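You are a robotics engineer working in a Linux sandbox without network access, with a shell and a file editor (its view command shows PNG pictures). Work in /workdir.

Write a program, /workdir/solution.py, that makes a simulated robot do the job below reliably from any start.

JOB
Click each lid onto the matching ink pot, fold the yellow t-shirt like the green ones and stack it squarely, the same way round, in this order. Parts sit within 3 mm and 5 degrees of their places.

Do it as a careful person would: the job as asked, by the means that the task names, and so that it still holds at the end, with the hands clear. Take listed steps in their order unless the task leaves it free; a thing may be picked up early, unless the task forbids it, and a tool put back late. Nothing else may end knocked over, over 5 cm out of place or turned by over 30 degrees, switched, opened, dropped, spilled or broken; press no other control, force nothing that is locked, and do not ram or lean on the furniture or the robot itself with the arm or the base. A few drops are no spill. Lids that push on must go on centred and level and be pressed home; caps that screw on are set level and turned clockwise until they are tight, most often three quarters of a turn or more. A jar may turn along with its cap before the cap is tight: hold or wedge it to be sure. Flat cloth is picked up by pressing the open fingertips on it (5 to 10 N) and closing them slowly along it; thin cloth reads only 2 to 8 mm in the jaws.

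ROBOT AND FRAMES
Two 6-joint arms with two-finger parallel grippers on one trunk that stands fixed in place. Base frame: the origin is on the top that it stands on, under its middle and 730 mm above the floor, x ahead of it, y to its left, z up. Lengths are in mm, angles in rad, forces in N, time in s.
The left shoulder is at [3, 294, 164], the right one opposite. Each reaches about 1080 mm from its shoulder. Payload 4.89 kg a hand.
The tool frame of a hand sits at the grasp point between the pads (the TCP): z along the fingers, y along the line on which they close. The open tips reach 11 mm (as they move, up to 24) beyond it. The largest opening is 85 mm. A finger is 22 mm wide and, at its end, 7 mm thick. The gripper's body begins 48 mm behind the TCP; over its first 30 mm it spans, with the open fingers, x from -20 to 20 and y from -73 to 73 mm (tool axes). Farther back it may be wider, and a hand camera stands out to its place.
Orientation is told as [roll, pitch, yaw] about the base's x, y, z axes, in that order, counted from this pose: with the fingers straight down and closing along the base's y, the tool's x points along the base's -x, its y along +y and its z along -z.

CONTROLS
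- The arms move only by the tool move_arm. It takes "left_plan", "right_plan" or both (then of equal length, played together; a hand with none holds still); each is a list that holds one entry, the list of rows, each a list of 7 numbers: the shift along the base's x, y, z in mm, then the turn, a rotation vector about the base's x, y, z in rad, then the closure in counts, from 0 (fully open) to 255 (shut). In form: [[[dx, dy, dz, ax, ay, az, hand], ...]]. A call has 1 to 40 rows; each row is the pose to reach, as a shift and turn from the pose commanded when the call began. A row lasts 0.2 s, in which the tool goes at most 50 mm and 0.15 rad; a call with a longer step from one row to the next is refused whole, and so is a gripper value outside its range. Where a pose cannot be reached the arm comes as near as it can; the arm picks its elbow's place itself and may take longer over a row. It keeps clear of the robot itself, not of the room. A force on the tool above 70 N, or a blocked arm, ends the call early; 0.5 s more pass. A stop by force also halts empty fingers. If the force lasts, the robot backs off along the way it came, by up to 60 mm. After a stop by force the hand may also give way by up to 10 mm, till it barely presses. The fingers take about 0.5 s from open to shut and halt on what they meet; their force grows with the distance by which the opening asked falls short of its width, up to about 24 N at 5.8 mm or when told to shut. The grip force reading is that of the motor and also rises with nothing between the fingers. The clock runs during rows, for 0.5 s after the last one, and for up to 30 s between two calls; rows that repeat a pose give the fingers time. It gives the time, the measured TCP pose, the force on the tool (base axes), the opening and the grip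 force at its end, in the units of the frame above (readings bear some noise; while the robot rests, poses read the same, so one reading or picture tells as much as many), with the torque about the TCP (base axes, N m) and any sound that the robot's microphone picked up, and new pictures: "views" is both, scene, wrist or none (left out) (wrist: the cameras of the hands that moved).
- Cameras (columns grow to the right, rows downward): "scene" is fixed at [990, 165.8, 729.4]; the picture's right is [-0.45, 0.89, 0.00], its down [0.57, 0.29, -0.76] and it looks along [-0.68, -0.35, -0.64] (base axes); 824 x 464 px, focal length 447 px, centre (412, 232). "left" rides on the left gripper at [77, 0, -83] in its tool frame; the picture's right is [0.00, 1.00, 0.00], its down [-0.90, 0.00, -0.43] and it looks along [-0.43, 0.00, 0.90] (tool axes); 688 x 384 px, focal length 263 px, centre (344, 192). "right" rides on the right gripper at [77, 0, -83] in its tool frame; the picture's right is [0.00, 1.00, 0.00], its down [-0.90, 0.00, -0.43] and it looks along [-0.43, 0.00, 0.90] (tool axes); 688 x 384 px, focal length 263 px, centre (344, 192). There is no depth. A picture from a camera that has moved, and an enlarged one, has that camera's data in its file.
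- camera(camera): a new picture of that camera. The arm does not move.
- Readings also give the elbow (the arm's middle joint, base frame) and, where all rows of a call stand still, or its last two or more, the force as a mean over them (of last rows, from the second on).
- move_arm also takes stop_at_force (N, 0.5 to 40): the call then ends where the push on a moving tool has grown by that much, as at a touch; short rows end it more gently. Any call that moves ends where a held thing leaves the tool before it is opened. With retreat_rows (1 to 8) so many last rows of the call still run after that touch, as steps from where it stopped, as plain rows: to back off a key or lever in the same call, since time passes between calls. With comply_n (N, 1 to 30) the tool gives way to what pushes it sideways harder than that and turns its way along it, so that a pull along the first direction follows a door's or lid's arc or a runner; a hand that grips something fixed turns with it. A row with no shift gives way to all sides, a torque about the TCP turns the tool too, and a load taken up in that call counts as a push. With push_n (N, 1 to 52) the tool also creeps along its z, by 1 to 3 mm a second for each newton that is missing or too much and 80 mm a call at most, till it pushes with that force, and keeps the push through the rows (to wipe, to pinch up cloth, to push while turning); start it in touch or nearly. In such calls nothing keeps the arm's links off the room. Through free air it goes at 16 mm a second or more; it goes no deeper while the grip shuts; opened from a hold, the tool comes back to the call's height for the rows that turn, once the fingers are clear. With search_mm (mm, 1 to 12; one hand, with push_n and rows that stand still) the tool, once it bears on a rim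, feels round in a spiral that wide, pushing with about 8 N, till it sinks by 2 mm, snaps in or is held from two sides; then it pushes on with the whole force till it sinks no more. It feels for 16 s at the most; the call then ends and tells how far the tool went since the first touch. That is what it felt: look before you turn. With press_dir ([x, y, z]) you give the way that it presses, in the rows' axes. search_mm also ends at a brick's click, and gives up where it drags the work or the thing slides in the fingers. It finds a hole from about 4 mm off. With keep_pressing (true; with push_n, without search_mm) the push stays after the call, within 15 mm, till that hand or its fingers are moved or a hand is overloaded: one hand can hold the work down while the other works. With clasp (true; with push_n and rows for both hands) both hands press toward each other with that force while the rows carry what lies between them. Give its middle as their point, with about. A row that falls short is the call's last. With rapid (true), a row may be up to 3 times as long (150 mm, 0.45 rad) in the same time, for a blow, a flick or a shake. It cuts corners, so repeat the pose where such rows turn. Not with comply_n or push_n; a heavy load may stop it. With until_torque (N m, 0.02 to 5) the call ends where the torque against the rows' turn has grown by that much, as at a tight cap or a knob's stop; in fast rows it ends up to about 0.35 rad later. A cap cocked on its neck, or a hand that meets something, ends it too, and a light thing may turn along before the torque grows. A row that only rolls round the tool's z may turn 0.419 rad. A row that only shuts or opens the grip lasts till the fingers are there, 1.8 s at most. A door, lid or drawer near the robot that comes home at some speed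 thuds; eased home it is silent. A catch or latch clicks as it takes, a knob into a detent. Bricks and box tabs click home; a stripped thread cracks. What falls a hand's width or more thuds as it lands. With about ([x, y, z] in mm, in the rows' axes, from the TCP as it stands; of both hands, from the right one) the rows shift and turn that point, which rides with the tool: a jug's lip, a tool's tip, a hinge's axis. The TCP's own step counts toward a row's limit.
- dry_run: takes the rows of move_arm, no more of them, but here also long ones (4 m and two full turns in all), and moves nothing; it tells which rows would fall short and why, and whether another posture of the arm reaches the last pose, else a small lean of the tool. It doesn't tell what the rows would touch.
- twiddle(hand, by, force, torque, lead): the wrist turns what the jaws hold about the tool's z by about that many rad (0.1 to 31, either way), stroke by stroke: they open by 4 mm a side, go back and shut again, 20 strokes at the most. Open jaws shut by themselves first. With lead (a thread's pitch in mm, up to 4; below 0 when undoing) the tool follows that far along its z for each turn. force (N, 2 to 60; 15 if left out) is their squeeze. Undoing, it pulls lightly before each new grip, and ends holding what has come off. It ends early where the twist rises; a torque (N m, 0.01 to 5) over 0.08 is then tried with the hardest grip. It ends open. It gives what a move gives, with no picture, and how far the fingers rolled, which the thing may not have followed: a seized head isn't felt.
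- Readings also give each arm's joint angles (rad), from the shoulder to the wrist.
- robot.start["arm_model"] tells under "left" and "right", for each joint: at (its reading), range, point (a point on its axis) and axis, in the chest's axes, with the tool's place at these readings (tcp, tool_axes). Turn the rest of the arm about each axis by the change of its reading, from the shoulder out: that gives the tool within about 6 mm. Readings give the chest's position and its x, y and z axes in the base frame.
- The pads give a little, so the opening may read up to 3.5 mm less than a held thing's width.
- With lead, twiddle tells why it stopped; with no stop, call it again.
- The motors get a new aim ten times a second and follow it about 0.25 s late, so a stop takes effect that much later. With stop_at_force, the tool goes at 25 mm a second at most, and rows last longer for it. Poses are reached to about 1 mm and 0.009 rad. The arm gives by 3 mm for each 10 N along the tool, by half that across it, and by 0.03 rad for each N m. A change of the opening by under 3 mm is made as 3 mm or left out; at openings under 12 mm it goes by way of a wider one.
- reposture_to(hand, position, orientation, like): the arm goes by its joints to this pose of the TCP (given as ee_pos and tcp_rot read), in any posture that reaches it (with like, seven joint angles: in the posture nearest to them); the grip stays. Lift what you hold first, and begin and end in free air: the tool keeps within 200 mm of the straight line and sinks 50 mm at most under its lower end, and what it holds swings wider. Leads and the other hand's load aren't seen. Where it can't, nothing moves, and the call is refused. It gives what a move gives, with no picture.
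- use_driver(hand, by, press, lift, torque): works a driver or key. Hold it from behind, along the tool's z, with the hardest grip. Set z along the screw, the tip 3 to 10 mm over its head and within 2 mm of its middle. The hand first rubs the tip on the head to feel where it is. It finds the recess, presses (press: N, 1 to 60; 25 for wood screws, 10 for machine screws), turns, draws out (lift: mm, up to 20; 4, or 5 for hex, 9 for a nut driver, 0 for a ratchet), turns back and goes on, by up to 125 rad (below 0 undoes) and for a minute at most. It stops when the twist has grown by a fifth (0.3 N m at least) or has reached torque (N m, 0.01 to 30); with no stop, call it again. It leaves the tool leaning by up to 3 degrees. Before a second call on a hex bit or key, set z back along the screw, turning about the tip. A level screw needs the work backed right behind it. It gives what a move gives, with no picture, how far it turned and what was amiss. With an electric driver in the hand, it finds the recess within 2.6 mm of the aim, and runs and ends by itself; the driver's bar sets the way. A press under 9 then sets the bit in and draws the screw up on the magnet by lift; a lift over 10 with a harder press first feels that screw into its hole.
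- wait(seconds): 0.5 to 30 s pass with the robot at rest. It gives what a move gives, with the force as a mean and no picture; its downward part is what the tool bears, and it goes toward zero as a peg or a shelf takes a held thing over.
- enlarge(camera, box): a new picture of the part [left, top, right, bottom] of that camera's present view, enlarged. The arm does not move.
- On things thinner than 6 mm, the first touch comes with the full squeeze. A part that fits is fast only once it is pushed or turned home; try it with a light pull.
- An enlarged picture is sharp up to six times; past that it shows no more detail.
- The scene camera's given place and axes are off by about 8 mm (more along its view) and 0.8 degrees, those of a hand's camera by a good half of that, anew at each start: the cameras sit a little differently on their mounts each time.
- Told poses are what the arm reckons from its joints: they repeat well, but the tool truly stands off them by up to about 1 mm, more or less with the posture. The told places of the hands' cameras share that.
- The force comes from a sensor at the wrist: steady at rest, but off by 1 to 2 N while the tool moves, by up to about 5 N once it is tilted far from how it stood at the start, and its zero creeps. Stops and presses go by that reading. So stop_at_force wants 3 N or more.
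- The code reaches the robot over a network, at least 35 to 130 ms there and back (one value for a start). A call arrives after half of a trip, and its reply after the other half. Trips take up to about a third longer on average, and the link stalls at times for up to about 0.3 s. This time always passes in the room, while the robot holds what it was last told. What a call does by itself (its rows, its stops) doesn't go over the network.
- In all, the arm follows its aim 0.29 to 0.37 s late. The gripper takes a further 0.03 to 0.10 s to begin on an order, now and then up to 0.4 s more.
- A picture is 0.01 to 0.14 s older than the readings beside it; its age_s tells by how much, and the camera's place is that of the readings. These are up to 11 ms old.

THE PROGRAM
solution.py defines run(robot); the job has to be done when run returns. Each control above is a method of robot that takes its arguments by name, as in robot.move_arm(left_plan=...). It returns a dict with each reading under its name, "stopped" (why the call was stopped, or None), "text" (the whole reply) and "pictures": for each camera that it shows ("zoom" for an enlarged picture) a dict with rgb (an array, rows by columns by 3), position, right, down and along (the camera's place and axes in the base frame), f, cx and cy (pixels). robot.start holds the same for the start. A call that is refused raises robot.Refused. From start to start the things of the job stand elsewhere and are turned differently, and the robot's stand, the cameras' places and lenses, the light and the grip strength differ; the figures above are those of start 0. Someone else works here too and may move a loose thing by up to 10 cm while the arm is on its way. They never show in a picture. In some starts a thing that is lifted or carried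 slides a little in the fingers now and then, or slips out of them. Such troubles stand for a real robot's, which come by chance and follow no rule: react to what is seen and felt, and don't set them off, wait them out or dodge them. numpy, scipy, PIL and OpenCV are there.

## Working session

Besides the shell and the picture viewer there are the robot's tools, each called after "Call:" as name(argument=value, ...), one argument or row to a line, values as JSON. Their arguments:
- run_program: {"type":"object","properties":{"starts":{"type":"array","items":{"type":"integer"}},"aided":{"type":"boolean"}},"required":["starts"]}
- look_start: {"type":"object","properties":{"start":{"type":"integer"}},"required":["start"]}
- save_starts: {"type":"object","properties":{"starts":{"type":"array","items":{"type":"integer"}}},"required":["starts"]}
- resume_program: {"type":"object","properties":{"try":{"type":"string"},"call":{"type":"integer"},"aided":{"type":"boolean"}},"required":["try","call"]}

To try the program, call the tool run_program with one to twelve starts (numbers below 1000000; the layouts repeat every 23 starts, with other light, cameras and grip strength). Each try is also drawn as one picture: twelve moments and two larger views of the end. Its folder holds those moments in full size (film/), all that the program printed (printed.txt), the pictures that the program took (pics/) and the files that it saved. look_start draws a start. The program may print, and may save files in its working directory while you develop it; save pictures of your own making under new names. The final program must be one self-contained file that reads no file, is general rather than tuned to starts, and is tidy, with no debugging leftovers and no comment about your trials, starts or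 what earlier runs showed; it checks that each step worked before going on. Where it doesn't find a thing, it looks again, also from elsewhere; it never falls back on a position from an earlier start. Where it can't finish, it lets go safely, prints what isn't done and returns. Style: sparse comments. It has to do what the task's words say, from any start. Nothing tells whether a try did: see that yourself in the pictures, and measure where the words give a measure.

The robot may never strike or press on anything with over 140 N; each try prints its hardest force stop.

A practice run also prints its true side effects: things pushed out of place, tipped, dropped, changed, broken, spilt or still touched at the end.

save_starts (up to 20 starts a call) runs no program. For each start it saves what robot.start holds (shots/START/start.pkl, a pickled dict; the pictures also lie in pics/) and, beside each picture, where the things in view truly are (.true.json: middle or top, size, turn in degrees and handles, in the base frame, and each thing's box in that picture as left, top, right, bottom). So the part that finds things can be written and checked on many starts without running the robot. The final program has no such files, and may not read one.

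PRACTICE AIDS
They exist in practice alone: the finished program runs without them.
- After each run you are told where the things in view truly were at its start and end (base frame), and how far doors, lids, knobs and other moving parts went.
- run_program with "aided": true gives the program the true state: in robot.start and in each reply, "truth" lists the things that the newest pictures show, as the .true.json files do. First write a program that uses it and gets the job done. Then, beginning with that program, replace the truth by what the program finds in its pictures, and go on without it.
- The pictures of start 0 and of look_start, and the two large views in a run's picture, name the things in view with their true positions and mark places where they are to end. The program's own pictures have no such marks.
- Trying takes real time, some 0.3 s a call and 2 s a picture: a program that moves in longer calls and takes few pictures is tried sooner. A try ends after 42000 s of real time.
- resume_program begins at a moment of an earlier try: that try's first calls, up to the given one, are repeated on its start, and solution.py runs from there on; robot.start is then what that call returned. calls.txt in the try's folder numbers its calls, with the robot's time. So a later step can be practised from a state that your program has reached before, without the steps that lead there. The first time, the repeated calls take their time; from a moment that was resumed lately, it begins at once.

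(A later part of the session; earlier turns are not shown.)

View /workdir/tmp/a.png

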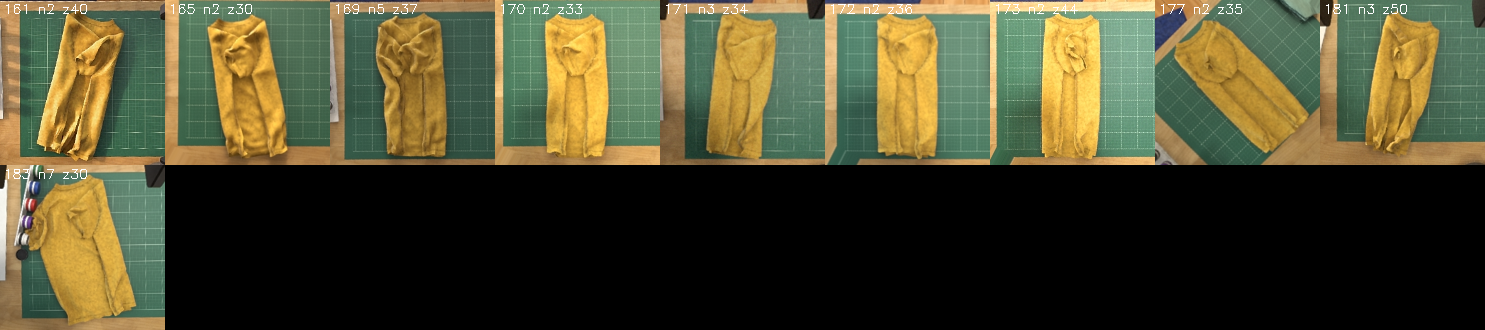

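```bash
cd /workdir && cat build.sh && wc -l src/*.py && cat src/a_geo.py src/b_ink.py
```

```text
#!/bin/bash
cd /workdir
cat src/a_geo.py src/b_ink.py src/c_lids.py src/d_see.py src/e_hands.py $(ls src/f_*.py src/g_*.py src/h_*.py 2>/dev/null) > lib.py
cat lib.py src/dev.py "$@" > solution.py
echo "def say(*a): print(*a)" >> lib.py
python -m pyflakes solution.py 2>/dev/null
python -c "import ast;ast.parse(open('/workdir/solution.py').read())"
   469 src/a_geo.py
   194 src/b_ink.py
    30 src/body.py
   362 src/c_lids.py
   105 src/core.py
   318 src/d_see.py
    55 src/dev.py
    17 src/e1.py
    14 src/e2.py
    20 src/e3.py
    23 src/e4.py
    13 src/e5.py
    68 src/e6.py
    21 src/e7.py
   226 src/e_hands.py
   146 src/f_shirt.py
   565 src/g_job.py
    37 src/h_run.py
    53 src/kin.py
    33 src/l1.py
    35 src/l2.py
    25 src/l3.py
     3 src/l4.py
    52 src/l5.py
    25 src/l6.py
    17 src/vis.py
    54 src/x1.py
    14 src/x10.py
     4 src/x11.py
     5 src/x12.py
    13 src/x13.py
    68 src/x2.py
    96 src/x3.py
    36 src/x4.py
    44 src/x5.py
    16 src/x6.py
    46 src/x7.py
    73 src/x8.py
    21 src/x9.py
    43 src/xdev.py
  3459 total
import re
from functools import partial

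import cv2
import numpy as np
from scipy import ndimage
from scipy.optimize import least_squares, linear_sum_assignment
from scipy.spatial.transform import Rotation
from scipy.stats import theilslopes

HANDS = ("left", "right")
OTHER = {"left": "right", "right": "left"}
Z = np.array([0.0, 0.0, 1.0])
DOWN = np.diag([-1.0, 1.0, -1.0])
CAM_AT = np.array([77.0, 0.0, -83.0])
CAM_TILT = 0.4435


class Unfinished(Exception):
    pass


# ---------------------------------------------------------------- geometry

def norm(v):
    return np.linalg.norm(v, axis=-1)


def dot(a, b):
    return (a * b).sum(-1)


def unit(v):
    v = np.asarray(v, float)
    return v / np.maximum(norm(v), 1e-9)[..., None]


def wrap(a, period=2 * np.pi):
    return (a + period / 2) % period - period / 2


def at(p, z):
    return np.array([p[0], p[1], z], float)


def heading(v):
    return float(np.arctan2(v[1], v[0]))


def level(angle):
    return np.array([np.cos(angle), np.sin(angle), 0.0])


def turn(v):
    return Rotation.from_rotvec(v).as_matrix()


def rotvec(m):
    return Rotation.from_matrix(m).as_rotvec()


def tool(yaw=0.0, pitch=0.0, roll=0.0):
    return Rotation.from_euler("xyz", [roll, pitch, yaw]).as_matrix() @ DOWN


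def lean(r, toward, angle):
    """The tool tipped so that its fingers point more toward a level direction."""
    return turn(unit(np.cross(at(toward, 0), Z)) * angle) @ r


def tip_to(normal):
    """The smallest rotation that takes the vertical to a direction."""
    x, y, z = normal
    return np.array([[1 - x * x / (1 + z), -x * y / (1 + z), x], [-x * y / (1 + z), 1 - y * y / (1 + z), y], [-x, -y, z]])


def counts(width):
    return float(np.clip(255 * (1 - width / 85.0), 0, 255))


def project(pic, points):
    d = np.asarray(points, float) - pic["position"]
    u = np.stack([d @ pic["right"], d @ pic["down"]], -1) / np.maximum(d @ pic["along"], 1e-3)[..., None]
    return pic["f"] * u * (1 + pic["bend"] * np.minimum(dot(u, u), 3))[..., None] + [pic["cx"], pic["cy"]]


def on_plane(pic, pixels, z):
    u = seen = (np.asarray(pixels, float) - [pic["cx"], pic["cy"]]) / pic["f"]
    for _ in range(3):
        u = seen / (1 + pic["bend"] * np.minimum(dot(u, u), 3))[..., None]
    d = pic["along"] + u[..., :1] * pic["right"] + u[..., 1:] * pic["down"]
    return pic["position"] + d * (z - pic["position"][2]) / np.minimum(d[..., 2:], -1e-6)


def corrected(pic, error):
    """A picture's camera data, put right for how the camera sits on its mount and for its lens."""
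    axes = np.stack([pic["right"], pic["down"], pic["along"]], 1)
    right, down, along = (axes @ turn(error[3:6])).T
    return {**pic, "position": pic["position"] + axes @ error[:3], "right": right, "down": down, "along": along,
            "f": pic["f"] * (1 + error[6]), "bend": pic.get("bend", 0.0) + error[7]}


# ---------------------------------------------------------------- the arms' shape

UPPER, FORE, OFFSET, WRIST, FLANGE = 425.0, 392.2, 134.0, 100.0, 242.0
BASES = {"left": np.array([60.0, 420.0, 164.0]), "right": np.array([60.0, -420.0, 164.0])}
SIDE = {"left": -1.0, "right": 1.0}
LIMITS = np.array([[-2.92, -1.6, 0.2, -1.1, 0.3, -2.98], [2.92, 1.9, 2.8, 4.7, 2.85, 2.98]])
# base, shoulder, upper arm, elbow, forearm, three wrist links, knuckles, camera, fingers
RADII = np.array([66.0, 62, 52, 58, 42, 44, 42, 46, 34, 24, 18])
MAST = (np.array([[0, 0, 0], [0, 0, 0], [-60, 0, 75]], float), np.array([[0, 0, 1200], [0, 0, 45], [35, 0, 75]], float),
        np.array([18.0, 42, 32]))
PARKING = (-2.8, -2.1, -1.4, -0.7, 0.0, 0.7)
MAST_ROOM = np.array([15.0, 15, 30, 18, 18, 15, 15, 15, 15, 15])[:, None]


def joints(hand, p, r):
    """Joint angles for tool poses; NaN where a pose is out of reach."""
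    side, z = SIDE[hand], r[..., 2]
    w = p - FLANGE * z - BASES[hand]
    with np.errstate(invalid="ignore"):
        base = wrap(np.arctan2(w[..., 1], w[..., 0]) - side * np.arcsin(OFFSET / norm(w[..., :2])))
        out = np.stack([np.cos(base), np.sin(base), 0 * base], -1)
        across = np.cross(Z, out)
        link = unit(np.cross(z, across))
        u, v = dot(w - WRIST * link, out), w[..., 2] - WRIST * link[..., 2]
        elbow = np.arccos((u * u + v * v - UPPER ** 2 - FORE ** 2) / (2 * UPPER * FORE))
        shoulder = np.arctan2(u, v) - np.arctan2(FORE * np.sin(elbow), UPPER + FORE * np.cos(elbow))
        bend = 1.8 + wrap(shoulder + elbow - np.arctan2(dot(link, out), link[..., 2]) + np.pi / 2 - 1.8)
        swing = np.arccos(np.clip(side * dot(z, across), -1, 1))
    roll = np.arctan2(dot(link, r[..., 1]), -dot(link, r[..., 0]))
    return np.stack([side * base, shoulder, elbow, bend, swing, side * roll], -1)


def limbs(hand, q):
    """For rows of joint angles: the TCP, the tool axes and the arm as capsules (ends, ends, radii)."""
    side = SIDE[hand]
    base, shoulder, elbow, bend, swing, roll = np.atleast_2d(q).T[..., None]
    out = np.concatenate([np.cos(base), side * np.sin(base), 0 * base], -1)
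    n = side * np.cross(Z, out)

    def aim(angle):
        return np.sin(angle) * out + np.cos(angle) * Z

    foot = BASES[hand] + 0 * out
    knee = foot + UPPER * aim(shoulder)
    wrist = knee + FORE * aim(shoulder + elbow)
    link = aim(shoulder + elbow - bend + np.pi / 2)
    z = np.cos(swing) * n + np.sin(swing) * side * np.cross(n, link)
    x = -np.cos(roll) * link - side * np.sin(roll) * np.cross(z, link)
    y = np.cross(z, x)
    centre = wrist + OFFSET * n + WRIST * link
    p = centre + FLANGE * z
    ends = [(foot - 150 * Z, foot + 15 * Z), (foot + 40 * n, foot + 160 * n), (foot + 138 * n, knee + 138 * n),
            (knee + 20 * n, knee + 150 * n), (knee + 7 * n, wrist + 7 * n), (wrist - 10 * n, wrist + 130 * n),
            (wrist + OFFSET * n - 15 * link, centre), (centre - 20 * z, p - 110 * z),
            (p - 35 * y - 70 * z, p + 35 * y - 70 * z), (p - 50 * x - 100 * z, p + 80 * x - 100 * z),
            (p - 50 * z, p + 5 * z)]
    first, second = (np.stack(e, 1) for e in zip(*ends))
    return p, np.stack([x, y, z], -1), (first, second, RADII)


def part(capsules, which):
    return capsules[0][..., which, :], capsules[1][..., which, :], capsules[2][which]


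def gaps(first, second):
    """Distances between the surfaces of every capsule of one set and every capsule of another."""
    a, b = (e[..., :, None, :] for e in first[:2])
    c, d = (e[..., None, :, :] for e in second[:2])
    u, v, w = b - a, d - c, a - c
    uu, vv, uv, uw, vw = dot(u, u), dot(v, v), dot(u, v), dot(u, w), dot(v, w)
    s = np.clip((uv * vw - vv * uw) / (uu * vv - uv ** 2 + 1e-6), 0, 1)
    t = np.clip((uv * s + vw) / vv, 0, 1)
    s = np.clip((uv * t - uw) / uu, 0, 1)
    return norm(w + s[..., None] * u - t[..., None] * v) - first[2][:, None] - second[2]


def lowest(body):
    return np.minimum(body[0], body[1])[:, 3:, 2] - RADII[3:]


def room(hand, q, other=None, floor=None):
    """Spare clearance of each row of joint angles, in mm; below zero the posture is not to be used."""
    q = np.atleast_2d(q)
    body = limbs(hand, q)[2]
    fixed = part(limbs(OTHER[hand], np.zeros(6))[2], [0])
    spare = [300 * np.minimum(q - LIMITS[0], LIMITS[1] - q),
             gaps(part(body, slice(7, None)), part(body, slice(0, 3))) - 50,
             gaps(part(body, [8, 9]), part(body, [4])) - [[42], [15]],
             gaps(part(body, [4, 5, 6]), part(body, [0, 1])) - 42,
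             gaps(part(body, slice(1, None)), MAST) - MAST_ROOM,
             gaps(part(body, slice(1, None)), fixed if other is None else limbs(OTHER[hand], other)[2]) - 24]
    spare.append(lowest(body)[:, :-1] - 8 if floor is None else lowest(body) - floor)
    spare.append(UPPER * np.sin(q[:, 1]) + FORE * np.sin(q[:, 1] + q[:, 2])
                 + WRIST * np.cos(q[:, 1] + q[:, 2] - q[:, 3]) - 60)
    return np.nan_to_num(np.min([s.reshape(len(q), -1).min(1) for s in spare], 0), nan=-999.0)


def parked(angle):
    return np.array([angle, -0.35, 1.2, 0.85, np.pi / 2, 0.0])


def between(first, second, step=45.0, spin=0.14):
    """Poses along the straight way from one pose to another, without the first."""
    (p0, r0), (p1, r1) = first, second
    w = rotvec(r1 @ r0.T)
    n = int(np.ceil(max(norm(p1 - p0) / step, norm(w) / spin, 1)))
    f = np.arange(1, n + 1)[:, None] / n
    return p0 + f * (p1 - p0), turn(f * w) @ r0


def free_way(hand, start, goal, other):
    """Poses that lead from start to goal clear of the robot and above the things on the table, or None."""
    q0, q1 = joints(hand, *start), joints(hand, *goal)
    ends = np.array([q0, q1])
    if np.isnan(q1).any():
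        return None
    if np.isnan(q0).any():
        return between(start, goal)
    floor = min(lowest(limbs(hand, ends)[2]).min() - 25, 130)
    need = min(room(hand, ends, other).min() - 3, 8)

    def clear(q):
        return np.abs(np.diff(q, axis=0)).max() < 0.2 and room(hand, q, other, floor).min() >= need

    def line(a, b):
        return np.linspace(a, b, int(np.abs(b - a).max() / 0.025) + 2)

    ways = [np.vstack([q0, joints(hand, *between(start, goal, 10.0, 0.03))]), line(q0, q1)]
    q = next((w for w in ways if clear(w)), None)
    rng = np.random.default_rng(0)
    for spread in np.linspace(0.1, 0.9, 12):
        if q is not None:
            break
        middle = (q0 + q1) / 2
        via = middle + (parked(0) - middle) * rng.random((150, 1)) * [0, 1, 1, 1, 1, 0] + rng.normal(0, spread, (150, 6))
        via = via[room(hand, via, other, floor) > need]
        via = via[np.argsort(norm(via - q0) + norm(via - q1))][:30]
        leave = [v for v in via if clear(line(q0, v))][:8]
        enter = [v for v in via if clear(line(v, q1))][:8]
        pairs = sorted(((a, b) for a in leave for b in enter),
                       key=lambda ab: norm(ab[0] - q0) + norm(ab[1] - ab[0]) + norm(q1 - ab[1]))
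        q = next((np.vstack([line(q0, a), line(a, b), line(b, q1)]) for a, b in pairs if clear(line(a, b))), None)
    if q is None:
        return None
    p, r, _ = limbs(hand, q)
    rows = [0]
    for i in range(2, len(q)):
        if norm(p[i] - p[rows[-1]]) > 47 or norm(rotvec(r[i] @ r[rows[-1]].T)) > 0.142:
            rows.append(i - 1)
    rows = rows[1:] + [len(q) - 1]
    return p[rows], r[rows]


# ---------------------------------------------------------------- moving and looking

class Arms:
    def __init__(self, robot):
        self.robot, self.last = robot, robot.start
        self.grip = {h: counts(self.width(h)) for h in HANDS}
        self.aim = {h: self.pose(h) for h in HANDS}
        self.mount = {camera: np.zeros(8) for camera in (*HANDS, "scene")}
        self.short, self.refused, self.sounds = False, [], []

    def pos(self, hand):
        return np.array(self.last[hand + "_ee_pos"], float)

    def rot(self, hand):
        return tool(*self.last[hand + "_tcp_rot"][::-1])

    def pose(self, hand):
        return self.pos(hand), self.rot(hand)

    def angles(self, hand):
        return np.delete(self.last[hand + "_joint angles"], 2)

    def width(self, hand):
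        return self.last[hand + "_grip_width"]

    def force(self, hand):
        return np.array(self.last[hand + "_force"], float)

    def heard(self, sound):
        return any(sound in line for line in self.sounds)

    def rows(self, hand, path):
        p0, r0 = self.aim[hand]
        return [[[*map(float, p - p0), *map(float, rotvec(r @ r0.T)), float(g)] for p, r, g in path]]

    def possible(self, paths):
        """Whether the arms can follow some rows from where they stand; a posture that they can't take is noted."""
        text = self.robot.dry_run(**{hand + "_plan": self.rows(hand, path) for hand, path in paths.items()})["text"]
        short = re.findall(r"(left|right) hand would fall short: row (\d+)", text)
        short and say('dry', text[:330])  # dev
        self.refused += [(hand, np.nan_to_num(joints(hand, *paths[hand][int(row) - 1][:2]))) for hand, row in short]
        return not short

    def follow(self, paths, **options):
        """Plays one (position, axes, grip) a row for each hand named; true if all rows were played."""
        n = max(len(path) for path in paths.values())
        for first in range(0, n, 40):
            plans = {}
            for hand, path in paths.items():
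                path = (list(path) + [path[-1]] * (n - len(path)))[first:first + 40]
                plans[hand + "_plan"] = self.rows(hand, path)
                *self.aim[hand], self.grip[hand] = path[-1]
            self.last = self.robot.move_arm(**plans, **options)
            self.short = "out of reach" in self.last["text"]
            self.sounds += [line for line in self.last["text"].splitlines() if line.startswith("heard")]
            ended = self.short or bool(self.last["stopped"])
            for hand in paths:
                if f"{hand} hand out of reach" in self.last["text"]:
                    self.refused.append((hand, np.nan_to_num(joints(hand, *self.aim[hand]))))
                p, r = self.pose(hand)
                force = self.force(hand)
                if ended or "push_n" in options or norm(p - self.aim[hand][0]) > 4 + 0.5 * norm(force):
                    self.aim[hand] = (p - 0.2 * force - 0.15 * (force @ r[:, 2]) * r[:, 2], r)
            if ended:
                return False
        return True

    def route(self, goals, step=45.0, spin=0.14):
        """Rows for straight moves in step; goals maps a hand to a list of (position, axes, grip), None keeping one."""
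        paths = {h: [] for h in goals}
        now = {h: (*self.aim[h], self.grip[h]) for h in goals}
        for k in range(max(len(way) for way in goals.values())):
            legs = {}
            for h, way in goals.items():
                goal = (*way[min(k, len(way) - 1)], None, None)
                legs[h] = [now[h][i] if goal[i] is None else goal[i] for i in range(3)]
< truncated lines 381-439 >
...(angle))
            way = free_way(other, self.aim[other], (p[0], r[0]), self.angles(hand))
            if way is not None:
                return self.follow({other: [(*pose, self.grip[other]) for pose in zip(*way)]})
        return False

    def rate(self, hand, p, r, targets=None):
        """Costs of choices, each a row of poses, with the other arm where it stands or parked.

        With targets, the hand's camera has to see the first of them from the first pose, and should see the rest."""
        q = joints(hand, p, np.broadcast_to(r, p.shape + (3,)))
        costs = np.full((1 + len(PARKING), len(q)), np.inf)
        fit = room(hand, q.reshape(-1, 6)).reshape(len(q), -1).min(1) > -6
        if not fit.any():
            return costs[0], costs[0]
        q = q[fit]
        if targets is not None:
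            tcp, axes, body = limbs(hand, q[:, 0])
            ends = np.atleast_2d(targets) + 40 * Z
            sight = (*np.broadcast_arrays((tcp + axes @ CAM_AT)[:, None], ends), np.full(len(ends), 25.0))
            own = np.minimum(gaps(sight, part(body, slice(0, 6))).min(2), gaps(sight, MAST).min(2))
        for k, other in enumerate([self.angles(OTHER[hand])] + [parked(a) for a in PARKING]):
            spare = room(hand, q.reshape(-1, 6), other).reshape(len(q), -1).min(1)
            cost = 0.4 * (k > 0)
            if targets is not None:
                clear = np.minimum(own, gaps(sight, limbs(OTHER[hand], other)[2]).min(2))
                spare = np.minimum(spare, clear[:, 0])
                cost = cost + 12 * np.clip(-clear / 25, 0, 1).mean(1)
            costs[k, fit] = np.where(spare > -6, (np.maximum(20 - spare, 0) / 12) ** 2, np.inf) + cost
        costs[:, fit] += 0.06 * np.abs(q[:, 0] - self.angles(hand)).sum(1)
        for angles in (angles for which, angles in self.refused if which == hand):
            costs[:, fit] += 5 * np.exp(-(norm(q - angles).min(1) / 0.25) ** 2)
        return costs.min(0), costs.argmin(0)

    def enter(self, hand, p, r, parking, grip=None):
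        """Goes to a pose that rate() has approved, the other arm parked as it asked."""
        goals = {hand: (p, r, grip)}
        if parking:
            spot, axes, _ = limbs(OTHER[hand], parked(PARKING[parking - 1]))
            goals = {OTHER[hand]: (spot[0], axes[0], None), **goals}
        return self.travel_both(goals)

    def view(self, target, distance, hands=HANDS, slant=0.0, side=0.0, spin=None, radius=0.0):
        """Aims a hand's camera at a target, if it can from straight above or at a slant; gives the hand or None.

        With a radius, so much around the target is kept clear of the arms and of the opened fingers."""
        tips = [tip_to(Z * np.cos(slant) + level(side) * np.sin(slant))]
        tips += [tip_to(Z * np.cos(a) + level(b) * np.sin(a)) for a in (0.25, 0.5, 0.75) for b in np.arange(8) * np.pi / 4]
        yaws = np.arange(12) * np.pi / 6
        r = np.array([tip @ tool(yaw, CAM_TILT - 0.15 * (radius > 0)) for tip in tips for yaw in yaws])
        back = np.repeat([tip[:, 2] for tip in tips], len(yaws), 0)
        p = target + distance * back - r @ CAM_AT
        wish = 4 * norm(back - back[0]) + (0 if spin is None else 0.7 * np.tile(np.abs(wrap(yaws - spin)), len(tips)))
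        targets = [target] + [target + radius * level(a) for a in yaws if radius]
        choices = []
        for rank, hand in enumerate(hands):
            cost, parking = self.rate(hand, p[:, None], r[:, None], targets)
            cost = cost + wish + 0.5 * rank
            choices += [(cost[i], hand, i, parking[i]) for i in np.argsort(cost)[:3] if np.isfinite(cost[i])]
        for _, hand, i, parking in sorted(choices):
            if self.enter(hand, p[i], r[i], parking, 0.0 if radius else None):
                return hand
        return None

    def picture(self, camera, box=None):
        if box is None:
            pic = self.robot.camera(camera=camera)["pictures"][camera]
        else:
            pic = self.robot.enlarge(camera=camera, box=[int(v) for v in box])["pictures"]["zoom"]
        return corrected(pic, self.mount[camera])

    def close_up(self, hand, target, half):
        """An enlarged picture of what lies within some mm of a point."""
        p, r = self.pose(hand)
        lens = {"position": p + r @ CAM_AT, "right": r[:, 1], "along": r @ [-np.sin(CAM_TILT), 0, np.cos(CAM_TILT)],
                "down": r @ [-np.cos(CAM_TILT), 0, -np.sin(CAM_TILT)], "f": 263.0, "cx": 344.0, "cy": 192.0}
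        lens = corrected(lens, self.mount[hand])
        size = np.clip(263 * half / max((target - lens["position"]) @ lens["along"], 50), 32, 192) * np.array([688 / 384, 1])
        middle = np.clip(project(lens, target), size, [688, 384] - size)
        return self.picture(hand, np.round([*(middle - size), *(middle + size)]))


# ---------------------------------------------------------------- seeing lids and pots

HUES = {"red": (3, 13), "green": (121, 24), "blue": (225, 22), "purple": (277, 26), "black": None}
# a lid is told by its top face, a pot by the inner edge of its rim
RADIUS, HEIGHT = {"lid": 18.0, "pot": 13.8}, {"lid": 15.5, "pot": 35.0}
PITCH = 52.0
LID_EDGES = np.array([[17.95, 0.3], [18.0, 10.3]])
RING = np.array([level(a) for a in np.arange(60) * np.pi / 30])


def hsv(rgb):
    return np.moveaxis(cv2.cvtColor(rgb.astype(np.float32) / 255, cv2.COLOR_RGB2HSV), -1, 0)


def tint(rgb, colour):
    """How strongly each pixel has an ink's colour."""
    hue, saturation, value = hsv(rgb)
    if colour == "black":
        dark = np.log((np.percentile(value, 92) + 0.03) / (value + 0.03))
        return np.clip(0.55 * dark, 0, 1) * np.clip((0.62 - saturation) / 0.3, 0.2, 1)
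    middle, width = HUES[colour]
    return saturation * np.exp(-(wrap(hue - middle, 360) / width) ** 2)


def sample(image, pixels):
    pixels = pixels.astype(np.float32)
    return cv2.remap(image, pixels[..., 0] - 0.5, pixels[..., 1] - 0.5, cv2.INTER_LINEAR, borderMode=cv2.BORDER_REPLICATE)


def inside(pic, pixels, border=0):
    return ((pixels > border) & (pixels < np.array(pic["rgb"].shape[1::-1]) - border)).all(-1)


def plan_grid(middle, half, step, z):
    x, y = (np.arange(middle[i] - half[i], middle[i] + half[i], step) for i in (0, 1))
    return np.stack([*np.meshgrid(x, y, indexing="ij"), np.full((len(x), len(y)), float(z))], -1)


def circle(pic, radius, centre, normal):
    return project(pic, centre + np.asarray(radius)[..., None, None] * (RING @ tip_to(normal).T))


def fit_round(pics, kind, colour, centre, normal=Z, trust=(0.1, 2.0), use=True, reach=7.0):
    """Fits a lid's top or a pot's rim to edges in pictures; gives its centre, its normal and the share of edge found.

    trust weighs the first guess: its height by the mm and its tilt by the rad."""
    images = [tint(pic["rgb"], colour) if kind == "lid" else -0.4 * np.log(pic["rgb"].min(-1).astype(np.float32) + 25)
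              for pic in pics]
    frame, radius, column = tip_to(normal), RADIUS[kind], np.arange(len(RING))
    x = np.zeros(5)

    def pose(x):
        return centre + x[:3], frame @ unit([x[3], x[4], 1.0])

    def trace(pic, image, width):
        grow, step = np.linspace(-width, width, 41, retstep=True)
        pixels = circle(pic, radius + grow, *pose(x))
        span = (pixels[-1] - pixels[0]) / (2 * width)
        blur = max(0.3, 0.7 / norm(span).mean()) / step
        drop = -2.5 * blur * ndimage.gaussian_filter1d(sample(image, pixels), blur, axis=0, order=1, mode="nearest")
        if (kind, colour) == ("lid", "black"):
            drop = np.maximum(drop, -0.6 * drop)
        best = np.clip((drop * np.exp(-(grow[:, None] / (1.3 * width)) ** 2)).argmax(0), 1, 39)
        before, peak, after = (drop[best + k, column] for k in (-1, 0, 1))
        shift = np.clip((before - after) / np.minimum(2 * (before + after - 2 * peak), -1e-6), -0.5, 0.5)
        edge = pixels[best, column] + step * shift[:, None] * span
        return edge, span, np.clip(peak / 0.08, 0, 1) * (inside(pic, edge, 2) & use)

    def misfit(x):
        return dot(np.array([circle(pic, radius, *pose(x)) for pic in pics]) - edges, spans) / dot(spans, spans)

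    def cost(x):
        soft = 0.12 * width + 0.15 / norm(spans)
        off = misfit(x)
        return np.r_[(weights * np.sign(off) * soft * np.sqrt(np.log1p((off / soft) ** 2))).ravel(),
                     0.01 * x[:2], trust[0] * x[2], trust[1] * x[3:]]

    for width in (reach, reach / 2, 1.6):
        edges, spans, weights = map(np.array, zip(*[trace(pic, image, width) for pic, image in zip(pics, images)]))
        x = least_squares(cost, x, x_scale=[1, 1, 1, 0.05, 0.05], max_nfev=25).x
    found = (np.abs(misfit(x)) < 0.3 + 0.35 / norm(spans)) & (weights > 0.5)
    return (*pose(x), found.sum(1).min() / np.broadcast_to(use, len(RING)).sum())


def edge_field(pic, scale):
    """The direction and strength of colour edges, as a tensor image; scale is in pixels to the mm."""
    image = cv2.GaussianBlur(np.log(pic["rgb"].astype(np.float32) + 14), None, max(0.7, 0.17 * scale))
    gy, gx = np.gradient(image, axis=(0, 1))
    field = np.stack([dot(gx, gx) - dot(gy, gy), 2 * dot(gx, gy)], -1) * scale ** 2
    return field / (np.sqrt(norm(field)) + 0.16)[..., None] / np.sqrt(norm(field) + 1e-9)[..., None]


def fit_lid(pic, top, frame, spread, trust=0.0, hidden=None):
    """Finds a lid by the edges of its top and its wall; gives the top's centre, its normal and how well it fits.

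    The search spreads over three shifts and two tilts along the axes of frame, whose third is the lid's normal."""
    scale = pic["f"] / ((top - pic["position"]) @ pic["along"])
    field = edge_field(pic, scale)
    ring = RING[::2] + RING[1::2]

    def poses(x):
        up = unit(np.c_[x[:, 3:], np.ones(len(x))]) @ frame.T
        return top + x[:, :3] @ frame.T, up

    def merit(x, image):
        centre, up = (a[:, None, None] for a in poses(x))
        first = unit(np.cross(frame[:, 1], up))
        out = unit(ring[:, :1] * first + ring[:, 1:2] * np.cross(up, first))
        points = centre + LID_EDGES[:, :1, None] * out - LID_EDGES[:, 1:, None] * up
        pixels = project(pic, points)
        seen = inside(pic, pixels, 2) & (True if hidden is None else ~hidden(points))
        seen[:, 1] &= dot(out, unit(pic["position"] - points))[:, 1] > 0.1
        u, v = np.moveaxis(unit(np.roll(pixels, 1, 2) - np.roll(pixels, -1, 2)), -1, 0)
        edges = sample(image, pixels.reshape(len(x), -1, 2)).reshape(pixels.shape)
        agree = np.maximum(edges[..., 0] * (v * v - u * u) - edges[..., 1] * 2 * u * v, 0)
        return (agree * seen).sum((1, 2)) / (seen.sum((1, 2)) + 6) - trust * dot(x / spread, x / spread)

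    rng = np.random.default_rng(0)
    x = rng.uniform(-1, 1, (5000, 5)) * spread * np.where(rng.random((5000, 1)) < 0.3, [1, 1, 1, 0, 0], 1)
    for k, (blur, keep) in enumerate(((0.9, 60), (0.7, 40), (0.5, 30), (0.4, 20), (0.3, 10), (0.3, 10), (0.3, 10))):
        image = cv2.GaussianBlur(field, None, max(blur * scale, 0.5))
        best = x[np.argsort(-merit(x, image))[:keep]]
        step = np.minimum(spread, [1, 1, 2, 0.07, 0.07]) * 0.68 ** k
        x = np.vstack([best, np.repeat(best, 600 // keep, 0) + rng.normal(0, 1, (600, 5)) * step * rng.random((600, 1))])
    x = best.mean(0, keepdims=True) if norm((best - best[0])[:, :3]).max() < 1.5 else best[:1]
    centre, up = poses(x)
    return centre[0], up[0], float(merit(x, image)[0] + trust * dot(x / spread, x / spread)[0])


def disc_filter(inner, outer):
    r = np.hypot(*np.mgrid[-outer:outer + 1, -outer:outer + 1])
    mask = ((r >= inner) & (r <= outer)).astype(np.float32)
    return mask / mask.sum()


def find_rounds(pic, middle, half, colours=HUES):
    """The lids and pots that a picture shows around a point, as (kind, colour, centre, normal, quality)."""
    grid = plan_grid(middle, half, 2.0, 24)
    pixels = project(pic, grid)
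    valid = inside(pic, pixels, 3)
    found = []
    for colour in colours:
        image = sample(tint(pic["rgb"], colour), pixels)
        core, ring = (cv2.filter2D(image, -1, disc_filter(*r)) for r in ((0, 5), (11, 13)))
        spread = np.sqrt(np.maximum(cv2.filter2D(image ** 2, -1, disc_filter(0, 5)) - core ** 2, 0))
        score = (core - 1.3 * ring - spread) * valid
        peaks = np.argwhere((score == ndimage.maximum_filter(score, 15)) & (score > 0.07))
        for i, j in sorted(peaks, key=lambda ij: -score[tuple(ij)])[:4]:
            fits = [(*fit_round([pic], kind, colour, on_plane(pic, pixels[i, j], z), trust=(0.3, 5.0)), kind)
                    for kind, z in HEIGHT.items()]
            fits = [f for f in fits if abs(f[0][2] - HEIGHT[f[3]]) < 16 and f[2] > 0.6]
            if fits:
                centre, normal, quality, kind = max(fits, key=lambda f: f[2])
                found.append((kind, colour, on_plane(pic, project(pic, centre), HEIGHT[kind]), normal, quality))
    return found


def find_strip(rounds):
    """The row of five pots among round things: its middle, its direction, and the things in its five places."""
    best, most = None, 0
    for a in rounds:
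        for b in rounds:
            span = norm((b[2] - a[2])[:2])
            if a[0] != "pot" or not 1.5 < span / PITCH < 4.5 or abs(span / round(span / PITCH) - PITCH) > 3.5:
                continue
            step = at(b[2] - a[2], 0) / round(span / PITCH)
            for shift in range(5 - round(span / PITCH)):
                row = [max((f for f in rounds if norm((f[2] - a[2] - (k - shift) * step)[:2]) < 8),
                           key=lambda f: f[4], default=None) for k in range(5)]
                filled = [f for f in row if f]
                merit = sum(f[4] * (1 if f[0] == "pot" else 0.5) for f in filled)
                if len({f[1] for f in filled}) == len(filled) >= 3 and merit > most:
                    best, most = (a[2] + (2 - shift) * step, unit(step), row), merit
    return best


def calibrate(sightings, order):
    """The error of a hand's camera, and true places, from (key, picture, rough place) in several views."""
    keys = sorted({key for key, _, _ in sightings})
    first = np.array([next(p for key, _, p in sightings if key == k) for k in keys])
    pixels = [project(pic, p) for _, pic, p in sightings]
    pots = [(order.index(colour), i) for i, (kind, colour) in enumerate(keys) if kind == "pot"]

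    def cost(x):
        places = first + x[8:].reshape(-1, 3)
        off = [(project(corrected(pic, x[:8]), places[keys.index(key)]) - seen) * 263 / pic["f"]
               for (key, pic, _), seen in zip(sightings, pixels)]
        spacing = [norm(places[i] - places[j]) - PITCH * (b - a) for a, i in pots for b, j in pots if a < b]
        return np.r_[np.ravel(off) / 0.25, np.array(spacing) / 0.5, x[:8] / [5, 5, 5, 0.01, 0.01, 0.01, 0.02, 0.04], x[8:] / 15]

    x = least_squares(cost, np.zeros(8 + first.size), loss="soft_l1", x_scale="jac", max_nfev=30).x
    return x[:8], dict(zip(keys, first + x[8:].reshape(-1, 3)))
```

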